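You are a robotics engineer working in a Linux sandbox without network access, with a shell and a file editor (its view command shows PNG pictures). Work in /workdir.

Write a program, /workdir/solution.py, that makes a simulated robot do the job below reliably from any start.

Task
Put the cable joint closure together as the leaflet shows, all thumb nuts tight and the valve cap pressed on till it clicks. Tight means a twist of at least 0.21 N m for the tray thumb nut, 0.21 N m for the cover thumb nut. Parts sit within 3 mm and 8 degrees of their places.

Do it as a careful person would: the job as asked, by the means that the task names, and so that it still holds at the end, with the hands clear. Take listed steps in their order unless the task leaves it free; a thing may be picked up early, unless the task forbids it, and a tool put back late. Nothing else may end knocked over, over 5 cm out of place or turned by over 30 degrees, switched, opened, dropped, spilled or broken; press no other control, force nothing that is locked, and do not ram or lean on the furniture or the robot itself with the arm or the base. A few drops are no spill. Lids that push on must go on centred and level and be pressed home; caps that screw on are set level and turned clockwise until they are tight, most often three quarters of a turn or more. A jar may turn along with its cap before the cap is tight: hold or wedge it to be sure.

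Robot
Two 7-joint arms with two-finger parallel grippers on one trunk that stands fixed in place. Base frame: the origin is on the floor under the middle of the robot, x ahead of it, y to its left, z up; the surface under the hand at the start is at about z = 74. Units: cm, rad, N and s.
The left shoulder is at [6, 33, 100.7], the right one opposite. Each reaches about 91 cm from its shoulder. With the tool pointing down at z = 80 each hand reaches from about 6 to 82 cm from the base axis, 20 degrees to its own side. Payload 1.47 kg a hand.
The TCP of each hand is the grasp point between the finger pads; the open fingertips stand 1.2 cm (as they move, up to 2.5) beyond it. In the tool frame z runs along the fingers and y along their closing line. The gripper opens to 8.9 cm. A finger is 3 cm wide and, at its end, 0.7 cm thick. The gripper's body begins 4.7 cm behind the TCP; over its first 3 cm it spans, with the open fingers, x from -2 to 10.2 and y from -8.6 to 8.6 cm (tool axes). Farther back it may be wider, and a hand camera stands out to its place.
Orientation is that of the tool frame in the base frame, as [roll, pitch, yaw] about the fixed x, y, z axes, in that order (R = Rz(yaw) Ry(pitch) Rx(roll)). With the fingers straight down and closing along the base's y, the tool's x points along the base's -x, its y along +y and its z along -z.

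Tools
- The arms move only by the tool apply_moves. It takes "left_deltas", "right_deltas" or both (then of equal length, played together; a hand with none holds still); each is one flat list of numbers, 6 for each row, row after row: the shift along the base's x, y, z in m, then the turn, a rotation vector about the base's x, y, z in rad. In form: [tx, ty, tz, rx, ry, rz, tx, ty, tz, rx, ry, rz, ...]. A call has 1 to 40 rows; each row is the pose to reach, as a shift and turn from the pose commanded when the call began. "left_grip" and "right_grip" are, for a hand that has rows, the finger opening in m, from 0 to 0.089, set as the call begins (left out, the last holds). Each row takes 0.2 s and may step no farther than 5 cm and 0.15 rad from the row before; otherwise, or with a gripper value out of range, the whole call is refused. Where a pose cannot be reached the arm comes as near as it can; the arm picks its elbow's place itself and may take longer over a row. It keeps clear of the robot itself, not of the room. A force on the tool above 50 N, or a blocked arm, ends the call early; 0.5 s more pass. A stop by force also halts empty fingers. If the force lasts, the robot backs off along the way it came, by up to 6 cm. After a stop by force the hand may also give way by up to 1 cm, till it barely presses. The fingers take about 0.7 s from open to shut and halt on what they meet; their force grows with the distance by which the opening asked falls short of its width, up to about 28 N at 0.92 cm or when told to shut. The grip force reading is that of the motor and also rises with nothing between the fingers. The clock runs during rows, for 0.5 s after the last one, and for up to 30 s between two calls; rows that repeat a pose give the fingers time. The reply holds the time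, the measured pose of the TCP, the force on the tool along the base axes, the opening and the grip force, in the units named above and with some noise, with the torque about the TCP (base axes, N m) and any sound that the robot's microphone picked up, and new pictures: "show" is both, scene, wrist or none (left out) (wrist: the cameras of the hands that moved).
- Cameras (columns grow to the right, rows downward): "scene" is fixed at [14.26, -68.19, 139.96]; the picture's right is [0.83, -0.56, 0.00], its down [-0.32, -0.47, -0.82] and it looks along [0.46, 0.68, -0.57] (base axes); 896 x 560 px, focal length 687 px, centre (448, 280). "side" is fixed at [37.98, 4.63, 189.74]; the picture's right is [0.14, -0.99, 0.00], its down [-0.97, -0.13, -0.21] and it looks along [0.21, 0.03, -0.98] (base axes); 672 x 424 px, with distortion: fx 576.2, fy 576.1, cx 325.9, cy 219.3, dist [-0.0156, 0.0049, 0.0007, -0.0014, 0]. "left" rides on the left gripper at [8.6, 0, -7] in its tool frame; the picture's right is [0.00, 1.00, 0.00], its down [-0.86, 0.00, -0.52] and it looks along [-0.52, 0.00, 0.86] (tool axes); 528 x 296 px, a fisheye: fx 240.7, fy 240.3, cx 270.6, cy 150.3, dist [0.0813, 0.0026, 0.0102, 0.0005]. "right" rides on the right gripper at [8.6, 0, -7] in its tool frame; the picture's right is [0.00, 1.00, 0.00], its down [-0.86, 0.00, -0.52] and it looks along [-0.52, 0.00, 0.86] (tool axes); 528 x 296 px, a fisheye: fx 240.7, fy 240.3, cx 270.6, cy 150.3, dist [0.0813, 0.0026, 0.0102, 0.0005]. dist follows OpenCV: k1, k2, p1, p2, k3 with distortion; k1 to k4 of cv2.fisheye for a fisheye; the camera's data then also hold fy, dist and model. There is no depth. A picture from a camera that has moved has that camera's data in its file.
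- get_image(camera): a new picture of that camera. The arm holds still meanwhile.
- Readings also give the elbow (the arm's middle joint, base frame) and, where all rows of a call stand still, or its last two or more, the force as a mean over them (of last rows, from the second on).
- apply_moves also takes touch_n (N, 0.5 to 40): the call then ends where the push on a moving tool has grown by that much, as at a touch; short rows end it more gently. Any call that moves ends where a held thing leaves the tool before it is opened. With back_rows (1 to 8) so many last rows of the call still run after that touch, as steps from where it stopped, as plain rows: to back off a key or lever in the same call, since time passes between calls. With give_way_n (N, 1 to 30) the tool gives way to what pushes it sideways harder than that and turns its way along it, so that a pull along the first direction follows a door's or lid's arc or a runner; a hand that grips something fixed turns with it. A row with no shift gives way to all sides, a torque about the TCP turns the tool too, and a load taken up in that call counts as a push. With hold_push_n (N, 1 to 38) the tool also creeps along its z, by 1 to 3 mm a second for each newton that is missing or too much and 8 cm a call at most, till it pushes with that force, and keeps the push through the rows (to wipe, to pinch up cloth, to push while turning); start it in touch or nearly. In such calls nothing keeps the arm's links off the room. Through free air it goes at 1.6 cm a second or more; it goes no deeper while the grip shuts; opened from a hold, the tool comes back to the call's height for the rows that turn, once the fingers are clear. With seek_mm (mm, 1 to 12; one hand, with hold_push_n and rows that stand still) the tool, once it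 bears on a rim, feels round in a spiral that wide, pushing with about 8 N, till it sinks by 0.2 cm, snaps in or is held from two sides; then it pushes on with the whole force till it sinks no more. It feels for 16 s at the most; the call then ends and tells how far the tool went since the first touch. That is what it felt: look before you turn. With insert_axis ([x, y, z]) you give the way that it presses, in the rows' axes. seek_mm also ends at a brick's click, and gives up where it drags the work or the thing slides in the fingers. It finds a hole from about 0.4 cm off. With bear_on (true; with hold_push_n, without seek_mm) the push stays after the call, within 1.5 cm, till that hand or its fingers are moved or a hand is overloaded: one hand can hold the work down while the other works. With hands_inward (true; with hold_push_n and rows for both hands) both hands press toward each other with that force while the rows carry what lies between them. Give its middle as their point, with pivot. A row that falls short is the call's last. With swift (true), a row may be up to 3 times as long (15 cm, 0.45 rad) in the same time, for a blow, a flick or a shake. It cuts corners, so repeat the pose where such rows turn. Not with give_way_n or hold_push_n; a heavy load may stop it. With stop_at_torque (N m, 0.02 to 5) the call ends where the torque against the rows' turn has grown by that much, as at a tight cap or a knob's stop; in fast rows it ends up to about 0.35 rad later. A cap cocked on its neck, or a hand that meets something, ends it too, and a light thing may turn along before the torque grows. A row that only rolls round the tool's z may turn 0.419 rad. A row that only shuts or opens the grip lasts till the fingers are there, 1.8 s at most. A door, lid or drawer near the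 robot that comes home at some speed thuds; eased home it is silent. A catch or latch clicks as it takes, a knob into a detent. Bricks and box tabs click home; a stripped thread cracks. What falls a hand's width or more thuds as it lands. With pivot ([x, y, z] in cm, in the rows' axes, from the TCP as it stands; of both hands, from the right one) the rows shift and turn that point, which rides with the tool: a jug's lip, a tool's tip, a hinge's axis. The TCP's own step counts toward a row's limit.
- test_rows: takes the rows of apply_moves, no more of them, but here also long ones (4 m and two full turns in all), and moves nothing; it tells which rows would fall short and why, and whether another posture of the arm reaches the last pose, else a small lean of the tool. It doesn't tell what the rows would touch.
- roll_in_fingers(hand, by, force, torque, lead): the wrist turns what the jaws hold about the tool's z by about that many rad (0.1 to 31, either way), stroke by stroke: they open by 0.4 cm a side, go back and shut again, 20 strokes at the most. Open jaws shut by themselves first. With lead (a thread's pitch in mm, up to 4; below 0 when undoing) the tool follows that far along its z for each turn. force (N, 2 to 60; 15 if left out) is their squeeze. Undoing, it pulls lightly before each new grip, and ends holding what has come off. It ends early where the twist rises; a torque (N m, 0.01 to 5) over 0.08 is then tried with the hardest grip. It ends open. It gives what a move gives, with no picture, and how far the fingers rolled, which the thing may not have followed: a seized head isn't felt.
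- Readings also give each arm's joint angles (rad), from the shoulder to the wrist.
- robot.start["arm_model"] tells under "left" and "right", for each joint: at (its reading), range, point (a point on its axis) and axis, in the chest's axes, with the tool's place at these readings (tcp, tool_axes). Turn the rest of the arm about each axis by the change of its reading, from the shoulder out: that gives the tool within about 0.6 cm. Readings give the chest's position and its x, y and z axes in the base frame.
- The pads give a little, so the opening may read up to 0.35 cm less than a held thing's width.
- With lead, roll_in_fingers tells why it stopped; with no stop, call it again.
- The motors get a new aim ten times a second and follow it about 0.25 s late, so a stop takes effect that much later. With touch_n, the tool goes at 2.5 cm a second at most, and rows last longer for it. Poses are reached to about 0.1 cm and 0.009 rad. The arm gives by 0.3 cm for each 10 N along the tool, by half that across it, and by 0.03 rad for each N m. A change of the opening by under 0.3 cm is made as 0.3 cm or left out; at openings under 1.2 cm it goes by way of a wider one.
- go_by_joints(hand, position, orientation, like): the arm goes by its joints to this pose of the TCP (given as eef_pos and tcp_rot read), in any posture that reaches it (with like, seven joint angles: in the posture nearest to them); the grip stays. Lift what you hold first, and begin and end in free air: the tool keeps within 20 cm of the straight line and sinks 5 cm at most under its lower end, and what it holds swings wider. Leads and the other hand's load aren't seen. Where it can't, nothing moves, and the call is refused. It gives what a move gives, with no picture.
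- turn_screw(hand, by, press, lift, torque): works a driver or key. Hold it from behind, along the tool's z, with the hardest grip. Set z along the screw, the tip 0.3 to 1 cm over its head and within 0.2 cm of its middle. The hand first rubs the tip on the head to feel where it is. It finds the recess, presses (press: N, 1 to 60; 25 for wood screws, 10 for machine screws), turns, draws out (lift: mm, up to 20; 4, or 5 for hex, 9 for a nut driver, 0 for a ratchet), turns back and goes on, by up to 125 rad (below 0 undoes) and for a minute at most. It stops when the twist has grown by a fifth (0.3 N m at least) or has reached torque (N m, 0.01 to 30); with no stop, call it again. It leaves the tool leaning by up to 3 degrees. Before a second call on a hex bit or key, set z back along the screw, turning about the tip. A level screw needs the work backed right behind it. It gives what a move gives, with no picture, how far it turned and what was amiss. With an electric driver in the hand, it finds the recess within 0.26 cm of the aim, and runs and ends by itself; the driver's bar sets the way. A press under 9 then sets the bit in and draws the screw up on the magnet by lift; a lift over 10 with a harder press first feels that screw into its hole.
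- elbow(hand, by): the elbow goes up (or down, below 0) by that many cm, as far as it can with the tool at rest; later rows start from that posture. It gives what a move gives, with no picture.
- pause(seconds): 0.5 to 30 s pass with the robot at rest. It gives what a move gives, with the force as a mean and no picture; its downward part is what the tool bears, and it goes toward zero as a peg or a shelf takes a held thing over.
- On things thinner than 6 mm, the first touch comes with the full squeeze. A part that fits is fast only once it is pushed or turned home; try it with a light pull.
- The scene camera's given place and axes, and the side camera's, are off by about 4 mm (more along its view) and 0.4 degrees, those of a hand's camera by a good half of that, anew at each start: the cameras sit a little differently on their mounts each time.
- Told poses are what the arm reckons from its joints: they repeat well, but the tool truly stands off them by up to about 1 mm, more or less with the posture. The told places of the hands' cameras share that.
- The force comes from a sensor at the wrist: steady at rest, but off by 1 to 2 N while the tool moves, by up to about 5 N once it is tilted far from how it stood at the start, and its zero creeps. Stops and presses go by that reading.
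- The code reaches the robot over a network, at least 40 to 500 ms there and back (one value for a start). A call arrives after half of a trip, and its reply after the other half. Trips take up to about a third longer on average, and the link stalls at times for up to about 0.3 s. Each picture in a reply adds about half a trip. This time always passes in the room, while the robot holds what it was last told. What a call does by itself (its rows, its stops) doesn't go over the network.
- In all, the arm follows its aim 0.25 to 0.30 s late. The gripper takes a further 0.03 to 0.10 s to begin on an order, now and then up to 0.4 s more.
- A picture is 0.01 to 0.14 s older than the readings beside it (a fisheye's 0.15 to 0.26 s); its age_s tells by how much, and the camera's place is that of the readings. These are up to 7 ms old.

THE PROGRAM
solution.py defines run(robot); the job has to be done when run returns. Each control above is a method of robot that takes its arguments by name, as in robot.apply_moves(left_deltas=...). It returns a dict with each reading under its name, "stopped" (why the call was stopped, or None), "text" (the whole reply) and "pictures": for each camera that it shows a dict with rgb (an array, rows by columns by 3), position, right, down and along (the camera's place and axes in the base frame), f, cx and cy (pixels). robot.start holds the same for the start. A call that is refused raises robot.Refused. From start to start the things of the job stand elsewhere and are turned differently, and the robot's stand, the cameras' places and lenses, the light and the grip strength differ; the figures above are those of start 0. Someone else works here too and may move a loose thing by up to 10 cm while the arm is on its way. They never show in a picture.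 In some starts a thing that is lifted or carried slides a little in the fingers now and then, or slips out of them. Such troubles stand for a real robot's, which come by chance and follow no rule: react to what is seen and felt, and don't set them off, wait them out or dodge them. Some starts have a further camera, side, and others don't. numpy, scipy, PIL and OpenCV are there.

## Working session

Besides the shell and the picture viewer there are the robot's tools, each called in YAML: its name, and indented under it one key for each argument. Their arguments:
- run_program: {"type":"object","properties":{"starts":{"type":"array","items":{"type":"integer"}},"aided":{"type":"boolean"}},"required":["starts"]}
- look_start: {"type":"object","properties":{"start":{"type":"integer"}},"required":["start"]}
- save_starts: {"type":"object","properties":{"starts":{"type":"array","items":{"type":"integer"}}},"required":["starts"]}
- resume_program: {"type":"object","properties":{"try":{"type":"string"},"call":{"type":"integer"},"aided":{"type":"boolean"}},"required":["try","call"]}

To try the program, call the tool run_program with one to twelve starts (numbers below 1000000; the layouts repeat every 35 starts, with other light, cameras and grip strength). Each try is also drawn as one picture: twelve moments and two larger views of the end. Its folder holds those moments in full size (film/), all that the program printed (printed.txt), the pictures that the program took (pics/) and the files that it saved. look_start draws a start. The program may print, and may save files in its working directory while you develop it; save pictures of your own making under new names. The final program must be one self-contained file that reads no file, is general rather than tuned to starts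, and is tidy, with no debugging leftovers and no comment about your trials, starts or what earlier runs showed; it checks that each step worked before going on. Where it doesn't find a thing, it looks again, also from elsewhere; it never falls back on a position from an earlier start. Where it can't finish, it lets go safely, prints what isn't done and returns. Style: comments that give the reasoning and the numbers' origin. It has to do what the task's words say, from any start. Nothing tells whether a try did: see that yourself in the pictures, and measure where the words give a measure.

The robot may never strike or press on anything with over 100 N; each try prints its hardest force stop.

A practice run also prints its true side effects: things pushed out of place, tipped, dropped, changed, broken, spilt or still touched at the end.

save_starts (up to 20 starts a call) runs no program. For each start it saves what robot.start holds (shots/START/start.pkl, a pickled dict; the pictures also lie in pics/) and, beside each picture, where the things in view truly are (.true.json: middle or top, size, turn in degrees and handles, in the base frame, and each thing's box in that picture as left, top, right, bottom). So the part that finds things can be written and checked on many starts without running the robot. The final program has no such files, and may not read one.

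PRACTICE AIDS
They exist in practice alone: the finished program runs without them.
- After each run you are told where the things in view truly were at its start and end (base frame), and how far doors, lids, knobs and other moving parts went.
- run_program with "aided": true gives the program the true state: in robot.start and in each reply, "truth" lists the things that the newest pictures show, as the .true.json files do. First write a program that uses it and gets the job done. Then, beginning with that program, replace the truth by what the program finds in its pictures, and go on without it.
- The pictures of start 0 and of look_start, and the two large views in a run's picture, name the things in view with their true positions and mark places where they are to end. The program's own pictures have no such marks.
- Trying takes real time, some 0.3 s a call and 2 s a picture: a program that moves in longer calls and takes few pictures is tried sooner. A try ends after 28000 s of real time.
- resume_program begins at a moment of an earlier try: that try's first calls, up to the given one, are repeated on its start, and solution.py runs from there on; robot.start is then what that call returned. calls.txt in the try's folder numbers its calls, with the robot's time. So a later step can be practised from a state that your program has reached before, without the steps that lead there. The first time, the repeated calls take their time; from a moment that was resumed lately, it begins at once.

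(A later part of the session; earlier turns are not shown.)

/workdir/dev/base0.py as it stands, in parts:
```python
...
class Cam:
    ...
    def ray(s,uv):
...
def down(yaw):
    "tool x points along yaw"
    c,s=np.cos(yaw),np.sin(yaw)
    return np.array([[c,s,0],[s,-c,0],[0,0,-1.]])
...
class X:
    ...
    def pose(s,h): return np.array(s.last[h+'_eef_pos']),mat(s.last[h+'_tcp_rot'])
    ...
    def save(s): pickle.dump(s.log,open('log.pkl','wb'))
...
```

View /workdir/v/a.png

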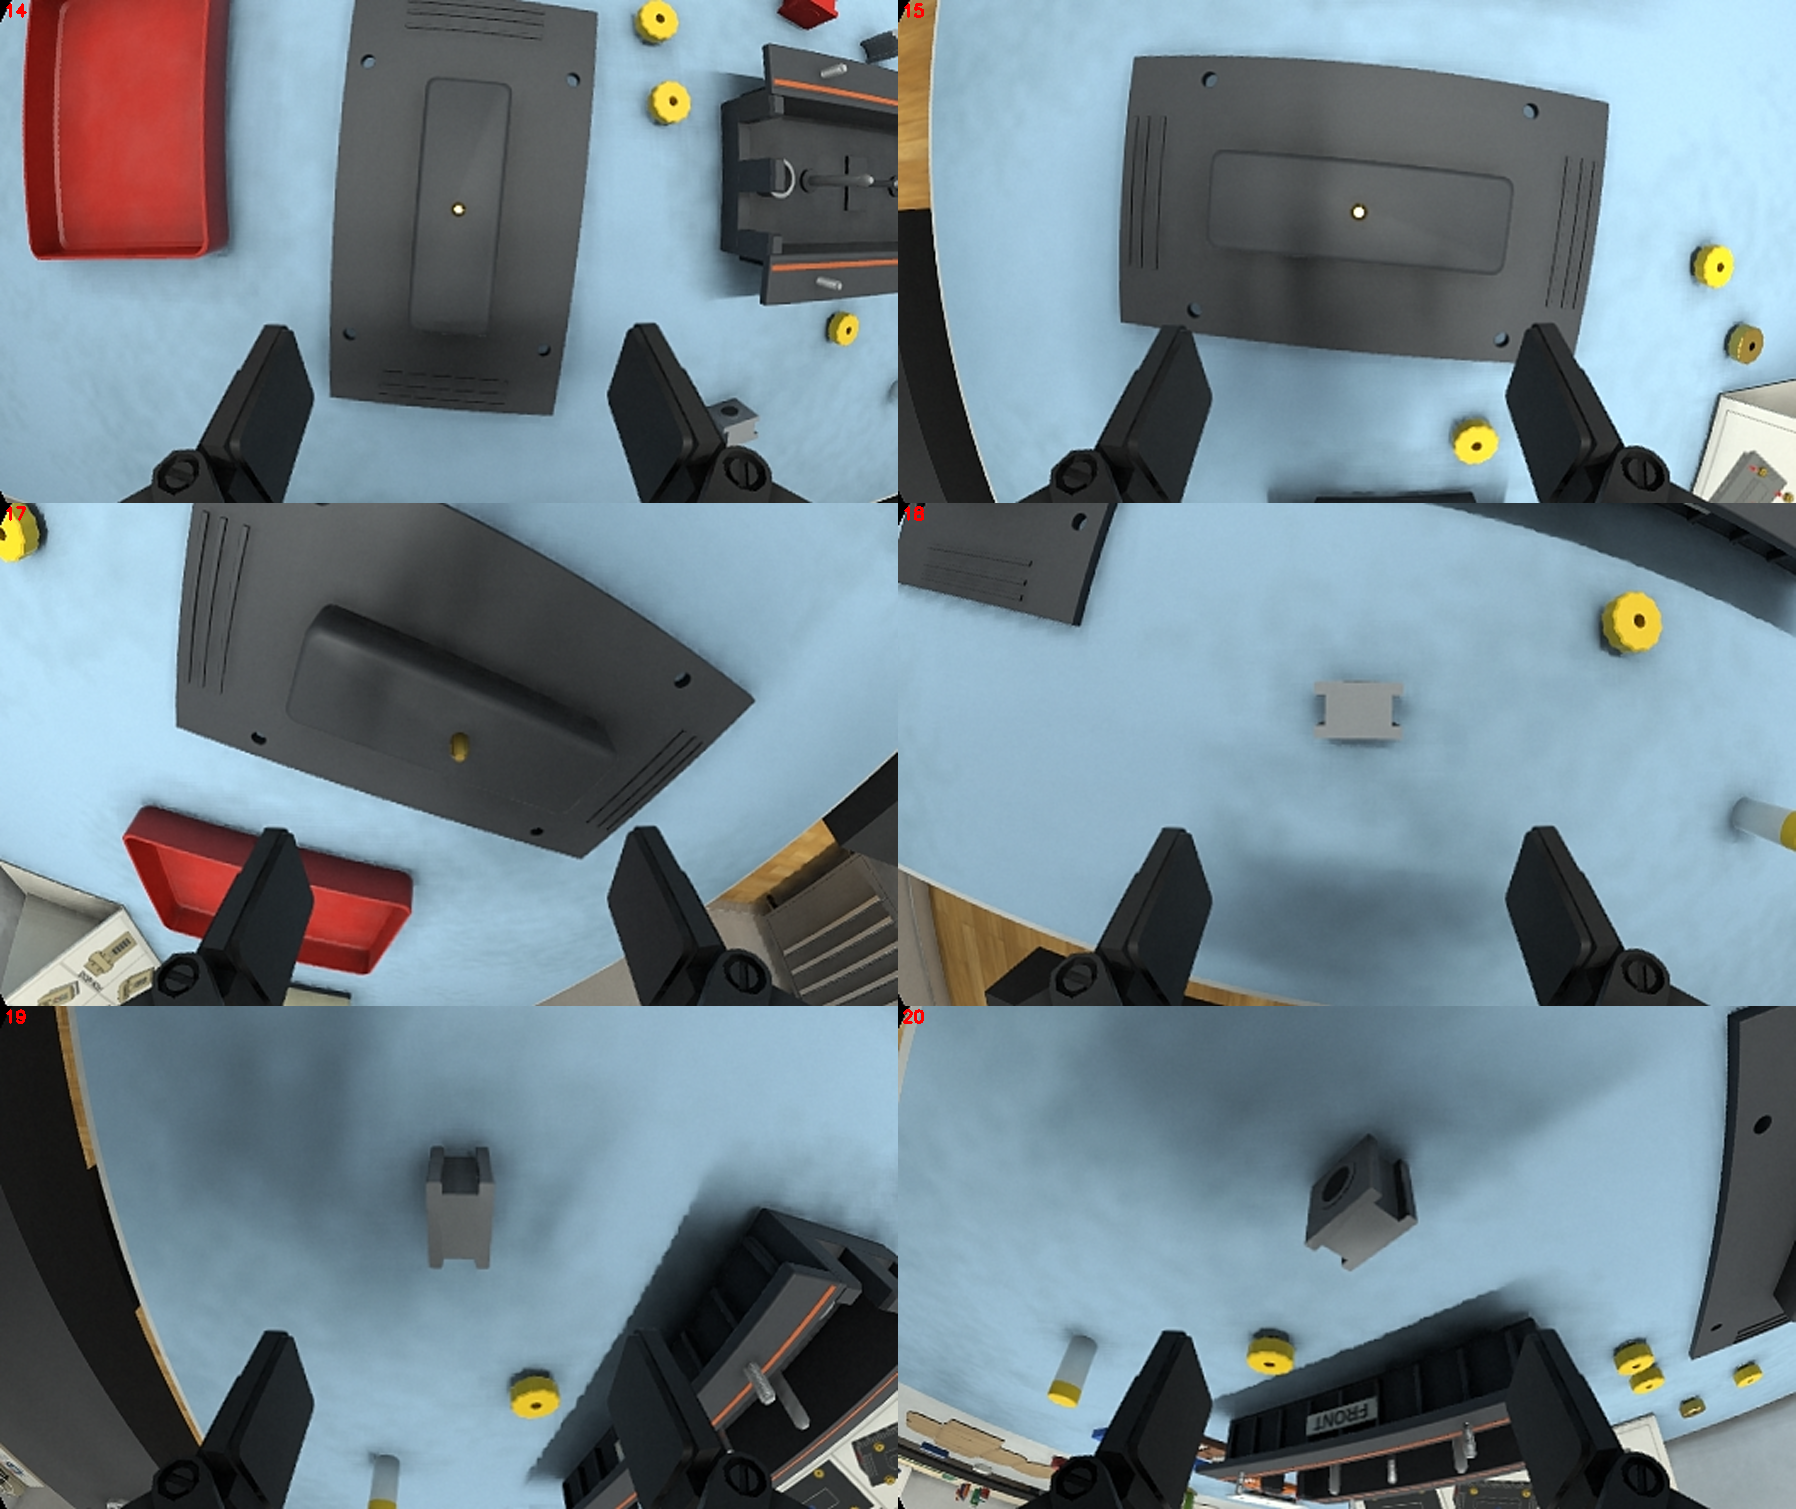

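View /workdir/v/b.png

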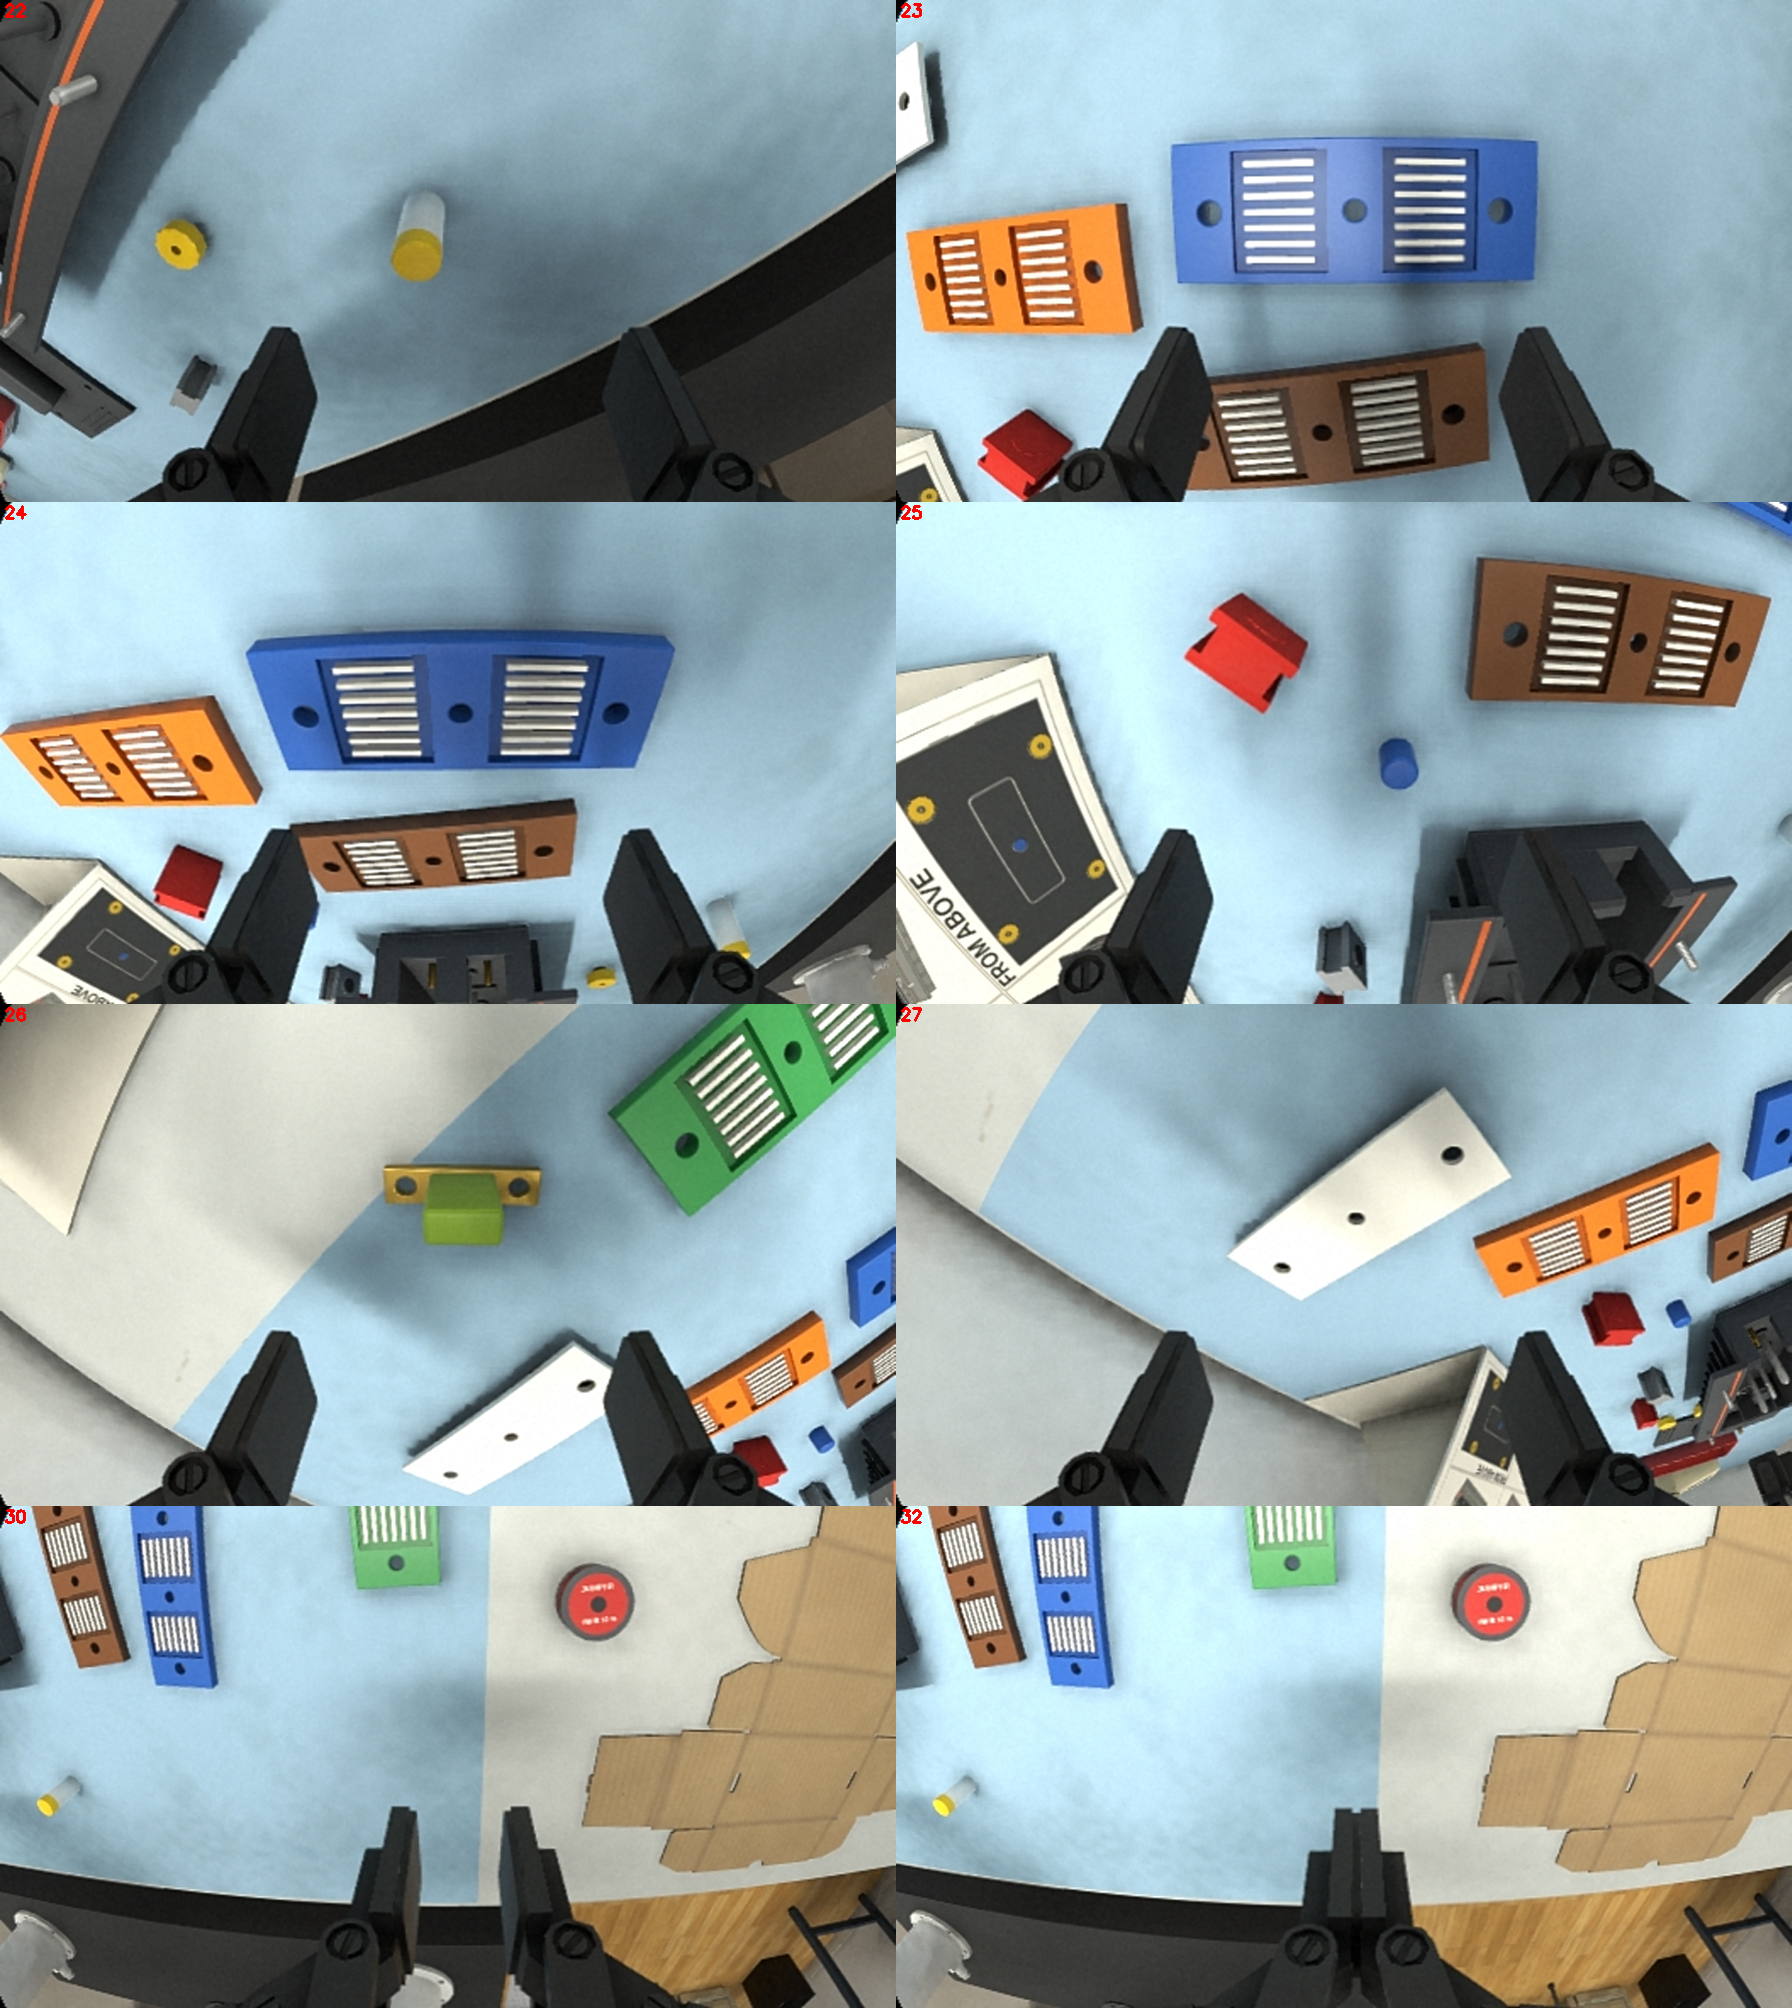

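```bash
cd /workdir; cat > dev/e4.py <<'E'
def wrap(a): return (a+np.pi)%(2*np.pi)-np.pi
SH={'left':np.array([6,33,100.7]),'right':np.array([6,-33,100.7])}
CMD={}
def rows(x,h,p,yaw,pitch,n=None,ds=4.9,da=0.147):
    p0,R0=CMD.get(h) or x.pose(h); p=np.array(p,float)
    def parts(p,R):
        b=np.arctan2(*(p-SH[h])[1::-1]); y=np.arctan2(R[0,1],-R[1,1])
        return b+wrap(y-b), Rot.from_matrix(down(y).T@R).as_rotvec()
    R1=down(yaw)@Rot.from_rotvec([0,pitch,0]).as_matrix()
    y0,v0=parts(p0,R0); y1,v1=parts(p,R1)
    g=np.arctan2(*(p0-SH[h])[1::-1])+x.last[h+'_joint angles'][6]*(1 if h=='left' else -1); y0=g+wrap(y0-g)
    if n is None: return max(1,int(np.ceil(max(np.linalg.norm(p-p0)/ds,np.hypot(y1-y0,np.linalg.norm(v1-v0))/da))))
    rows=[]
    for i in range(1,n+1):
        t=i/n; R=down(y0+t*(y1-y0))@Rot.from_rotvec(v0+t*(v1-v0)).as_matrix()
        rows+=list((p-p0)*t/100)+list(Rot.from_matrix(R@R0.T).as_rotvec())
    CMD[h]=(p,R1)
    return rows
def go(x,G,hold=1,fast=False,**kw):
    k=dict(ds=9,da=0.35) if fast else {}
    n=max(rows(x,h,*g,**k) for h,g in G.items())
    a={}
    for h,g in G.items():
        r=rows(x,h,*g,n=n); a[h+'_deltas']=r+r[-6:]*hold
    if fast: kw['swift']=True
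    x.last=x.r.apply_moves(**a,**kw)
    with open('mv.txt','a') as f:
      for h in G:
        p,R=x.pose(h)
        print(time.time()%10000,h,n,x.last['time_s'],(p-CMD[h][0]).round(2),Rot.from_matrix(R@CMD[h][1].T).as_rotvec().round(3),x.last[h+'_joint angles'],x.last['stopped'],file=f)
    for c,p in x.last['pictures'].items():
        x.log.append(dict(tag='s',cam=c,pic=p,state={k:v for k,v in x.last.items() if k!='pictures'}))
def cam(c,yaw=0,pitch=0.45):
    R=down(yaw)@Rot.from_rotvec([0,pitch,0]).as_matrix()
    return (np.array(c)-R@np.array([8.6,0,-7]),yaw,pitch)
def run(robot):
    x=X(robot)
    for c,p in x.last['pictures'].items():
        x.log.append(dict(tag='0',cam=c,pic=p,state={k:v for k,v in x.last.items() if k!='pictures'}))
    try:
        for i,(xx,yl,yr) in enumerate(((50,38,-14),(50,12,-42),(78,12,-42),(78,38,-14))):
            go(x,{'left':cam([xx,yl,110]),'right':cam([xx,yr,110])},show='wrist',fast=i==0,hold=2)
    finally:
        x.save()
E
cat dev/base0.py dev/e4.py > solution.py
```

```text
(no output)
```

run_program:
  starts: [0,3,5,8,14,20]
  aided: true

```text
start 0: the program ran to its end; ended at 10 s after 4 calls; force stops 0; side effects: none; picture: runs/006_start0/film.png
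truly, at the start (base frame, cm): closure shell middle [58.8, 13.0, 77.7], turned -89.0 degrees; cable seal middle [39.9, 24.2, 75.7], turned 11.0 degrees; blanking seal middle [73.6, -10.0, 75.7], turned 50.0 degrees; blanking seal middle [72.3, 18.6, 75.7], turned 164.0 degrees; cable seal middle [70.8, 9.1, 75.7], turned -159.0 degrees; desiccant cartridge middle [39.1, 1.0, 76.3], turned -39.0 degrees; earth link middle [75.1, -40.1, 76.0], turned -135.0 degrees; splice tray middle [56.0, -19.4, 74.5], turned -7.0 degrees; splice tray middle [72.6, -18.8, 74.5], turned -4.0 degrees; splice tray middle [62.3, -35.9, 74.5], turned -178.0 degrees; splice tray middle [58.5, -10.5, 74.5], turned 1.0 degrees; tray lid middle [83.2, -27.8, 75.2], turned 6.0 degrees; closure cover middle [56.2, 45.1, 76.1], turned -6.0 degrees; tray thumb nut middle [84.2, 36.2, 74.8], turned 105.0 degrees; cover thumb nut middle [46.6, 12.6, 74.8], turned -43.0 degrees; cover thumb nut middle [79.6, 42.0, 74.8], turned -49.0 degrees
truly, at the end (base frame, cm): closure shell middle [58.8, 13.0, 77.7], turned -89.0 degrees; cable seal middle [39.9, 24.2, 75.7], turned 11.0 degrees; blanking seal middle [73.6, -10.0, 75.7], turned 50.0 degrees; blanking seal middle [72.3, 18.6, 75.7], turned 164.0 degrees; cable seal middle [70.8, 9.1, 75.7], turned -159.0 degrees; desiccant cartridge middle [39.1, 1.0, 76.3], turned -39.0 degrees; earth link middle [75.1, -40.1, 76.0], turned -135.0 degrees; splice tray middle [56.0, -19.4, 74.5], turned -7.0 degrees; splice tray middle [72.6, -18.8, 74.5], turned -4.0 degrees; splice tray middle [62.3, -35.9, 74.5], turned -178.0 degrees; splice tray middle [58.5, -10.5, 74.5], turned 1.0 degrees; tray lid middle [83.2, -27.8, 75.2], turned 6.0 degrees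; closure cover middle [56.2, 45.1, 76.1], turned -6.0 degrees; tray thumb nut middle [84.2, 36.2, 74.8], turned 105.0 degrees; cover thumb nut middle [46.6, 12.6, 74.8], turned -43.0 degrees; cover thumb nut middle [79.6, 42.0, 74.8], turned -49.0 degrees

start 3: the program ran to its end; ended at 12 s after 4 calls; force stops 0; side effects: none; picture: runs/006_start3/film.png
truly, at the start (base frame, cm): closure shell middle [56.0, 6.0, 77.7], turned -90.0 degrees; cable seal middle [35.4, 23.6, 75.7], turned 54.0 degrees; blanking seal middle [86.3, -19.8, 75.7], turned -15.0 degrees; blanking seal middle [43.2, 2.1, 75.7], turned -86.0 degrees; cable seal middle [40.7, 17.7, 75.7], turned 126.0 degrees; desiccant cartridge middle [49.9, -11.5, 76.3], turned 123.0 degrees; earth link middle [55.4, -16.8, 76.0], turned 10.0 degrees; splice tray middle [42.9, -23.8, 74.5], turned -5.0 degrees; splice tray middle [71.2, -23.9, 74.5], turned -6.0 degrees; splice tray middle [45.2, -38.3, 74.5], turned 21.0 degrees; splice tray middle [38.5, -8.3, 74.5], turned 122.0 degrees; tray lid middle [70.4, -37.6, 75.2], turned 21.0 degrees; closure cover middle [61.5, 39.5, 76.1], turned 0.0 degrees; tray thumb nut middle [71.5, 20.6, 74.8], turned -136.0 degrees; cover thumb nut middle [39.0, 31.0, 74.8], turned -22.0 degrees; cover thumb nut middle [68.6, 11.5, 74.8], turned 40.0 degrees
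truly, at the end (base frame, cm): closure shell middle [56.0, 6.0, 77.7], turned -90.0 degrees; cable seal middle [35.4, 23.6, 75.7], turned 54.0 degrees; blanking seal middle [86.3, -19.8, 75.7], turned -15.0 degrees; blanking seal middle [43.2, 2.1, 75.7], turned -86.0 degrees; cable seal middle [40.7, 17.7, 75.7], turned 126.0 degrees; desiccant cartridge middle [49.9, -11.5, 76.3], turned 123.0 degrees; earth link middle [55.4, -16.8, 76.0], turned 10.0 degrees; splice tray middle [42.9, -23.8, 74.5], turned -5.0 degrees; splice tray middle [71.2, -23.9, 74.5], turned -6.0 degrees; splice tray middle [45.2, -38.3, 74.5], turned 21.0 degrees; splice tray middle [38.5, -8.3, 74.5], turned 122.0 degrees; tray lid middle [70.4, -37.6, 75.2], turned 21.0 degrees; closure cover middle [61.5, 39.5, 76.1], turned 0.0 degrees; tray thumb nut middle [71.5, 20.6, 74.8], turned -136.0 degrees; cover thumb nut middle [39.0, 31.0, 74.8], turned -22.0 degrees; cover thumb nut middle [68.6, 11.5, 74.8], turned 40.0 degrees

start 5: the program ran to its end; ended at 11 s after 4 calls; force stops 0; side effects: none; picture: runs/006_start5/film.png
truly, at the start (base frame, cm): closure shell middle [56.8, 14.2, 77.7], turned -91.0 degrees; cable seal middle [67.7, 41.0, 75.7], turned -142.0 degrees; blanking seal middle [38.8, 16.0, 75.7], turned 157.0 degrees; blanking seal middle [69.1, 15.2, 75.7], turned 46.0 degrees; cable seal middle [77.8, 28.4, 75.7], turned -170.0 degrees; desiccant cartridge middle [86.7, -33.5, 76.3], turned 108.0 degrees; earth link middle [67.9, -13.2, 76.0], turned -56.0 degrees; splice tray middle [39.0, 4.5, 74.5], turned -74.0 degrees; splice tray middle [59.5, -38.1, 74.5], turned -165.0 degrees; splice tray middle [54.6, -28.2, 74.5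], turned -6.0 degrees; splice tray middle [31.5, -16.4, 74.5], turned -7.0 degrees; tray lid middle [71.8, -26.0, 75.2], turned 10.0 degrees; closure cover middle [42.6, 44.6, 76.1], turned -167.0 degrees; tray thumb nut middle [85.0, 38.5, 74.8], turned 64.0 degrees; cover thumb nut middle [41.7, 22.1, 74.8], turned -114.0 degrees; cover thumb nut middle [31.6, 22.7, 74.8], turned -47.0 degrees
truly, at the end (base frame, cm): closure shell middle [56.8, 14.2, 77.7], turned -91.0 degrees; cable seal middle [67.7, 41.0, 75.7], turned -142.0 degrees; blanking seal middle [38.8, 16.0, 75.7], turned 157.0 degrees; blanking seal middle [69.1, 15.2, 75.7], turned 46.0 degrees; cable seal middle [77.8, 28.4, 75.7], turned -170.0 degrees; desiccant cartridge middle [86.7, -33.5, 76.3], turned 108.0 degrees; earth link middle [67.9, -13.2, 76.0], turned -56.0 degrees; splice tray middle [39.0, 4.5, 74.5], turned -74.0 degrees; splice tray middle [59.5, -38.1, 74.5], turned -165.0 degrees; splice tray middle [54.6, -28.2, 74.5], turned -6.0 degrees; splice tray middle [31.5, -16.4, 74.5], turned -7.0 degrees; tray lid middle [71.8, -26.0, 75.2], turned 10.0 degrees; closure cover middle [42.6, 44.6, 76.1], turned -167.0 degrees; tray thumb nut middle [85.0, 38.5, 74.8], turned 64.0 degrees; cover thumb nut middle [41.7, 22.1, 74.8], turned -114.0 degrees; cover thumb nut middle [31.6, 22.7, 74.8], turned -47.0 degrees

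start 8: the program ran to its end; ended at 10 s after 4 calls; force stops 0; side effects: none; picture: runs/006_start8/film.png
truly, at the start (base frame, cm): closure shell middle [57.1, 11.9, 77.7], turned -90.0 degrees; cable seal middle [43.1, 16.3, 75.7], turned 72.0 degrees; blanking seal middle [66.1, -8.7, 75.7], turned 153.0 degrees; blanking seal middle [38.3, -6.2, 75.7], turned -88.0 degrees; cable seal middle [65.7, 46.2, 75.7], turned 104.0 degrees; desiccant cartridge middle [72.7, 7.1, 76.3], turned 13.0 degrees; earth link middle [54.8, -38.7, 76.0], turned -19.0 degrees; splice tray middle [55.6, -19.3, 74.5], turned -9.0 degrees; splice tray middle [82.4, -18.1, 74.5], turned 17.0 degrees; splice tray middle [50.9, -30.2, 74.5], turned -11.0 degrees; splice tray middle [54.1, -8.3, 74.5], turned -7.0 degrees; tray lid middle [73.3, -31.4, 75.2], turned 0.0 degrees; closure cover middle [45.2, 45.2, 76.1], turned -6.0 degrees; tray thumb nut middle [61.2, 32.3, 74.8], turned 98.0 degrees; cover thumb nut middle [86.4, 40.3, 74.8], turned 135.0 degrees; cover thumb nut middle [42.9, 22.1, 74.8], turned 75.0 degrees
truly, at the end (base frame, cm): closure shell middle [57.1, 11.9, 77.7], turned -90.0 degrees; cable seal middle [43.1, 16.3, 75.7], turned 72.0 degrees; blanking seal middle [66.1, -8.7, 75.7], turned 153.0 degrees; blanking seal middle [38.3, -6.2, 75.7], turned -88.0 degrees; cable seal middle [65.7, 46.2, 75.7], turned 104.0 degrees; desiccant cartridge middle [72.7, 7.1, 76.3], turned 13.0 degrees; earth link middle [54.8, -38.7, 76.0], turned -19.0 degrees; splice tray middle [55.6, -19.3, 74.5], turned -9.0 degrees; splice tray middle [82.4, -18.1, 74.5], turned 17.0 degrees; splice tray middle [50.9, -30.2, 74.5], turned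 -11.0 degrees; splice tray middle [54.1, -8.3, 74.5], turned -7.0 degrees; tray lid middle [73.3, -31.4, 75.2], turned 0.0 degrees; closure cover middle [45.2, 45.2, 76.1], turned -6.0 degrees; tray thumb nut middle [61.2, 32.3, 74.8], turned 98.0 degrees; cover thumb nut middle [86.4, 40.3, 74.8], turned 135.0 degrees; cover thumb nut middle [42.9, 22.1, 74.8], turned 75.0 degrees

start 14: the program ran to its end; ended at 10 s after 4 calls; force stops 0; side effects: none; picture: runs/006_start14/film.png
truly, at the start (base frame, cm): closure shell middle [61.0, 1.0, 77.7], turned -90.0 degrees; cable seal middle [76.5, 15.8, 75.7], turned 175.0 degrees; blanking seal middle [74.6, 3.2, 75.7], turned -35.0 degrees; blanking seal middle [87.0, -28.3, 75.7], turned -160.0 degrees; cable seal middle [60.6, 17.8, 75.7], turned 20.0 degrees; desiccant cartridge middle [92.3, -32.8, 76.3], turned 134.0 degrees; earth link middle [44.3, -3.8, 76.0], turned 1.0 degrees; splice tray middle [57.5, -30.1, 74.5], turned -6.0 degrees; splice tray middle [75.2, -28.1, 74.5], turned 17.0 degrees; splice tray middle [56.3, -42.9, 74.5], turned -97.0 degrees; splice tray middle [59.1, -21.2, 74.5], turned -4.0 degrees; tray lid middle [79.3, -38.3, 75.2], turned 5.0 degrees; closure cover middle [60.1, 36.1, 76.1], turned -6.0 degrees; tray thumb nut middle [49.2, 10.5, 74.8], turned 15.0 degrees; cover thumb nut middle [48.0, 17.6, 74.8], turned 15.0 degrees; cover thumb nut middle [46.9, 3.6, 74.8], turned 163.0 degrees
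truly, at the end (base frame, cm): closure shell middle [61.0, 1.0, 77.7], turned -90.0 degrees; cable seal middle [76.5, 15.8, 75.7], turned 175.0 degrees; blanking seal middle [74.6, 3.2, 75.7], turned -35.0 degrees; blanking seal middle [87.0, -28.3, 75.7], turned -160.0 degrees; cable seal middle [60.6, 17.8, 75.7], turned 20.0 degrees; desiccant cartridge middle [92.3, -32.8, 76.3], turned 134.0 degrees; earth link middle [44.3, -3.8, 76.0], turned 1.0 degrees; splice tray middle [57.5, -30.1, 74.5], turned -6.0 degrees; splice tray middle [75.2, -28.1, 74.5], turned 17.0 degrees; splice tray middle [56.3, -42.9, 74.5], turned -97.0 degrees; splice tray middle [59.1, -21.2, 74.5], turned -4.0 degrees; tray lid middle [79.3, -38.3, 75.2], turned 5.0 degrees; closure cover middle [60.1, 36.1, 76.1], turned -6.0 degrees; tray thumb nut middle [49.2, 10.5, 74.8], turned 15.0 degrees; cover thumb nut middle [48.0, 17.6, 74.8], turned 15.0 degrees; cover thumb nut middle [46.9, 3.6, 74.8], turned 163.0 degrees

start 20: the program ran to its end; ended at 11 s after 4 calls; force stops 0; side effects: none; picture: runs/006_start20/film.png
truly, at the start (base frame, cm): closure shell middle [37.4, 1.1, 77.7], turned 150.0 degrees; cable seal middle [69.6, 5.6, 75.7], turned -158.0 degrees; blanking seal middle [66.0, -4.3, 75.7], turned 55.0 degrees; blanking seal middle [63.7, -14.6, 75.7], turned 97.0 degrees; cable seal middle [60.6, -10.0, 75.7], turned 68.0 degrees; desiccant cartridge middle [61.5, -20.6, 76.3], turned 3.0 degrees; earth link middle [60.9, 2.8, 76.0], turned -173.0 degrees; splice tray middle [44.1, -27.7, 74.5], turned -8.0 degrees; splice tray middle [73.8, -27.1, 74.5], turned 19.0 degrees; splice tray middle [46.0, -41.1, 74.5], turned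 118.0 degrees; splice tray middle [45.7, -17.2, 74.5], turned 178.0 degrees; tray lid middle [73.5, -38.4, 75.2], turned 15.0 degrees; closure cover middle [68.7, 40.0, 76.1], turned 0.0 degrees; tray thumb nut middle [56.5, 11.2, 74.8], turned -95.0 degrees; cover thumb nut middle [64.9, 27.6, 74.8], turned 114.0 degrees; cover thumb nut middle [69.0, 14.8, 74.8], turned 96.0 degrees
truly, at the end (base frame, cm): closure shell middle [37.4, 1.1, 77.7], turned 150.0 degrees; cable seal middle [69.6, 5.6, 75.7], turned -158.0 degrees; blanking seal middle [66.0, -4.3, 75.7], turned 55.0 degrees; blanking seal middle [63.7, -14.6, 75.7], turned 97.0 degrees; cable seal middle [60.6, -10.0, 75.7], turned 68.0 degrees; desiccant cartridge middle [61.5, -20.6, 76.3], turned 3.0 degrees; earth link middle [60.9, 2.8, 76.0], turned -173.0 degrees; splice tray middle [44.1, -27.7, 74.5], turned -8.0 degrees; splice tray middle [73.8, -27.1, 74.5], turned 19.0 degrees; splice tray middle [46.0, -41.1, 74.5], turned 118.0 degrees; splice tray middle [45.7, -17.2, 74.5], turned 178.0 degrees; tray lid middle [73.5, -38.4, 75.2], turned 15.0 degrees; closure cover middle [68.7, 40.0, 76.1], turned 0.0 degrees; tray thumb nut middle [56.5, 11.2, 74.8], turned -95.0 degrees; cover thumb nut middle [64.9, 27.6, 74.8], turned 114.0 degrees; cover thumb nut middle [69.0, 14.8, 74.8], turned 96.0 degrees
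```

```bash
cd /workdir; for d in runs/*; do [ -f $d/mv.txt ] && (echo $d; head -1 $d/mv.txt | cut -c1-8; tail -1 $d/mv.txt | cut -c1-8) | tr '\n' ' '; done; echo; cat runs/*_start3/mv.txt runs/*_start20/mv.txt
```

```text
runs/006_start0 1443.052 1463.184 runs/006_start14 1487.427 1504.037 runs/006_start20 1490.010 1507.777 runs/006_start3 1439.231 1459.220 runs/006_start5 1436.111 1455.281 runs/006_start8 1433.586 1453.862 
1439.2312805652618 left 10 3.1 [ 0.04 -0.04  0.02] [-0.003 -0.     0.001] [-0.435, -0.602, 0.269, 2.627, 0.37, 0.681, -0.417] None
1439.2318978309631 right 10 3.1 [-0.03 -0.01  0.03] [ 0.003 -0.    -0.   ] [0.061, -0.44, 0.438, 2.485, -0.044, 0.658, 0.529] None
1445.4617013931274 left 6 5.9 [ 0.02 -0.03 -0.06] [-0.003 -0.     0.001] [-0.394, -0.578, 0.894, 2.438, 0.361, 0.7, 0.274] None
1445.4622721672058 right 6 5.9 [-0.03 -0.01 -0.02] [ 0.001  0.002 -0.001] [-0.024, -0.564, -0.234, 2.613, -0.024, 0.642, -0.232] None
1452.7092940807343 left 6 8.9 [ 0.03 -0.02  0.04] [-0.003 -0.004  0.002] [-2.187, -0.661, 2.279, 1.417, 0.475, 0.841, 0.077] None
1452.7100644111633 right 6 8.9 [0.01 0.03 0.02] [ 0.001  0.002 -0.001] [0.049, 0.4, -0.236, 1.595, 0.237, 0.723, -0.291] None
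1459.2199647426605 left 6 11.6 [-0.03 -0.03 -0.02] [-0.001 -0.002 -0.002] [-2.539, -0.517, 2.288, 1.6, 0.611, 0.794, -0.445] None
1459.220533132553 right 6 11.6 [0.01 0.   0.  ] [ 0.001  0.002 -0.001] [0.485, 0.483, -0.229, 1.471, -0.035, 0.768, 0.326] None
1490.010425567627 left 10 3.0 [-0.    0.03 -0.02] [-0.003  0.001 -0.002] [-0.127, -0.583, -0.024, 2.637, 0.093, 0.644, -0.213] None
1490.0111718177795 right 10 3.0 [-0.01 -0.01 -0.06] [ 0.001 -0.002  0.003] [0.209, -0.415, 0.298, 2.487, -0.154, 0.658, 0.609] None
1495.6329650878906 left 6 5.4 [-0.   -0.05  0.  ] [-0.001 -0.     0.001] [-0.079, -0.438, 0.613, 2.45, 0.038, 0.663, 0.513] None
1495.6336975097656 right 6 5.4 [ 0.02 -0.01  0.01] [ 0.001 -0.004  0.005] [0.122, -0.59, -0.374, 2.613, -0.162, 0.646, -0.134] None
1501.5504801273346 left 6 8.0 [-0.    0.01 -0.05] [-0.001  0.002  0.001] [-0.089, 0.569, 0.583, 1.407, -0.597, 0.881, 0.656] None
1501.5510535240173 right 6 8.0 [ 0.01 -0.01 -0.04] [ 0.001 -0.002  0.004] [0.201, 0.421, -0.421, 1.595, 0.354, 0.733, -0.367] None
1507.776614189148 left 6 10.5 [0.04 0.03 0.04] [-0.002 -0.    -0.001] [-0.648, 0.461, 0.686, 1.611, -0.375, 0.733, 0.143] None
1507.7771990299225 right 6 10.5 [-0.03  0.05 -0.02] [ 0.001 -0.002  0.004] [0.658, 0.51, -0.452, 1.477, 0.122, 0.764, 0.232] None
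```

```bash
cd /workdir; cat > dev/tri.py <<'E'
import sys;sys.path.insert(0,'/workdir/dev')
from base0 import *
L=pickle.load(open('runs/005_start0/log.pkl','rb')); L4=pickle.load(open('runs/004_start0/log.pkl','rb'))
def px(i,u,v):
    if i<6: s=1.8;w,h=950,533
    else: s=1.7;w,h=898,503
    return np.array([(u%w+.5)/s-.5,(v%h+.5)/s-.5])
def tri(obs,c=(58.8,13,74),yaw=-89):
    A=0;b=0
    for i,u,v in obs:
        C=Cam((L if i<22 else L4)[i]['pic']); d=C.ray(px(i,u,v)); P=np.eye(3)-np.outer(d,d); A=A+P;b=b+P@C.c
    p=np.linalg.solve(A,b); return (Rot.from_euler('z',-yaw,degrees=True).apply(p-c)).round(2)
def hit(i,u,v,z,c=(58.8,13,74),yaw=-89):
    C=Cam((L if i<22 else L4)[i]['pic']); p=C.hit(px(i,u,v),74+z); return (Rot.from_euler('z',-yaw,degrees=True).apply(p-c)).round(2)
print('ring',tri([(0,590,80),(1,1433,63),(2,307,761),(3,1267,754),(4,490,1407),(5,1598,1318)]))
print('post-',tri([(0,553,164),(1,1434,116),(2,359,755),(3,1322,788),(5,1549,1334),(7,1360,153),(9,1355,829)]))
print('mid',tri([(0,486,245),(1,1437,224),(2,489,751),(4,487,1311),(7+1,712,727),(11,1107,1230)]))
print('post+',tri([(2,618,750),(4,485,1210),(10,461,1158),(11,1249,1226),(13,1448,1779)]))
print('pin',tri([(1,1473,380),(2,679,710),(4,441,1114),(10,511,1233),(12,408,1702)]))
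print('pin2',tri([(2,680,793),(4,526,1112),(11,1378,1263),(12,508,1700)]))
print('stud',tri([(1,1564,48),(2,277,607),(3,1217,660),(8,456,512),(7,1177,261)]))
print('stud2',tri([(2,694,597),(3,1651,653),(4,332,1143),(10,650,1263)]))
print('corner',tri([(0,758,134),(2,213,603),(3,1145,634),(7,1180,325),(9,1578,626)]))
print('corner2',tri([(2,758,592),(3,1723,623),(10,643,1329),(12,232,1638)]))
print('floorcorner',tri([(2,275,683),(8,381,607),(7,1270,252)]))
print('padcorner',tri([(2,467,714),(8,627,663),(11,1142,1167),(6,297,196)]))
for n,a in dict(stripe=(8,330,567),midtooth=(8,335,700),midtooth2=(8,357,758),side=(8,331,590),side2=(8,349,627),ringo=(8,410,714)).items(): print(n,hit(*a,5.5 if n!='ringo' else 2.2))
k=dict(c=(56.2,45.1,74),yaw=-6)
print('valve',tri([(14,458,210),(15,1359,212),(17,459,753)],**k))
print('hole',hit(14,368,62,.5,**k),hit(14,573,80,.5,**k),hit(14,349,333,.5,**k),hit(14,544,350,.5,**k))
print('hump',hit(15,1213,150,2.6,**k),hit(15,1513,177,2.6,**k),hit(15,1503,275,2.6,**k),hit(15,1208,247,2.6,**k))
k=dict(c=(39.9,24.2,74),yaw=11)
print('seal',[hit(18,u,v,3.3,**k) for u,v in((1315,683),(1315,695),(1325,695),(1325,727),(1402,739),(1392,726))])
k=dict(c=(56,-19.4,74),yaw=-7)
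print('tray',[hit(23,u,v,1,**k) for u,v in((1174,143),(1199,213),(1225,213),(1345,211),(1371,211),(1235,150),(1331,273),(1537,279),(1245,164),(1318,261))])
k=dict(c=(75.1,-40.1,74),yaw=-135)
print('link',[hit(26,u,v,.3,**k) for u,v in((384,1171),(541,1207),(395,1188),(417,1188),(520,1189),(430,1177),(497,1177))],[hit(26,u,v,4,**k) for u,v in((424,1210),(503,1247))])
print('cap',[hit(25,u,v,z,c=(0,0,74),yaw=0) for u,v,z in((1383,774,1.7),(1422,774,1.7),(1403,791,1.7),(1400,739,0))])
E
python3 dev/tri.py
```

```text
ring [-10.14  -0.07   2.03]
post- [-5.64 -0.05  6.55]
mid [-0.07  0.02  6.43]
post+ [5.41 0.01 6.42]
pin [9.88 2.16 3.15]
pin2 [ 9.89 -2.11  3.33]
stud [-9.16  6.79  7.42]
stud2 [9.1  6.83 7.16]
corner [-13.74   8.21   5.62]
corner2 [13.59  8.21  5.57]
floorcorner [-12.67   4.92   0.7 ]
padcorner [-1.26  2.23  1.26]
stripe [-13.53   5.9    5.5 ]
midtooth [-13.57   1.15   5.5 ]
midtooth2 [-12.91  -1.01   5.5 ]
side [-13.52   5.08   5.5 ]
side2 [-12.91   3.72   5.5 ]
ringo [-11.28   0.14   2.2 ]
valve [-0.02  0.14  3.84]
hole [9.07 6.93 0.5 ] [ 9.24 -6.51  0.5 ] [-9.2   6.82  0.5 ] [-9.09 -6.73  0.5 ]
hump [-7.87  2.54  2.6 ] [7.58 2.81 2.6 ] [ 7.77 -2.3   2.6 ] [-7.74 -2.49  2.6 ]
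seal [array([1.13, 1.69, 3.3 ]), array([0.69, 1.69, 3.3 ]), array([0.69, 1.32, 3.3 ]), array([-0.5 ,  1.32,  3.3 ]), array([-0.92, -1.55,  3.3 ]), array([-0.44, -1.17,  3.3 ])]
tray [array([ 6.97, -2.55,  1.  ]), array([5.99, 0.16, 1.  ]), array([4.95, 0.19, 1.  ]), array([0.43, 0.18, 1.  ]), array([-0.52,  0.19,  1.  ]), array([ 4.5 , -2.15,  1.  ]), array([0.97, 2.48, 1.  ]), array([-7.05,  2.8 ,  1.  ]), array([ 4.12, -1.62,  1.  ]), array([1.45, 2.03, 1.  ])]
link [array([0.56, 2.85, 0.3 ]), array([-0.85, -3.11,  0.3 ]), array([-0.13,  2.48,  0.3 ]), array([-0.13,  1.65,  0.3 ]), array([-0.13, -2.23,  0.3 ]), array([0.31, 1.15, 0.3 ]), array([ 0.33, -1.34,  0.3 ])] [array([0.62, 1.07, 4.  ]), array([-0.58, -1.27,  4.  ])]
cap [array([68.96, -4.58,  1.7 ]), array([67.35, -4.57,  1.7 ]), array([68.09, -3.72,  1.7 ]), array([68.15, -5.29,  0.  ])]
```

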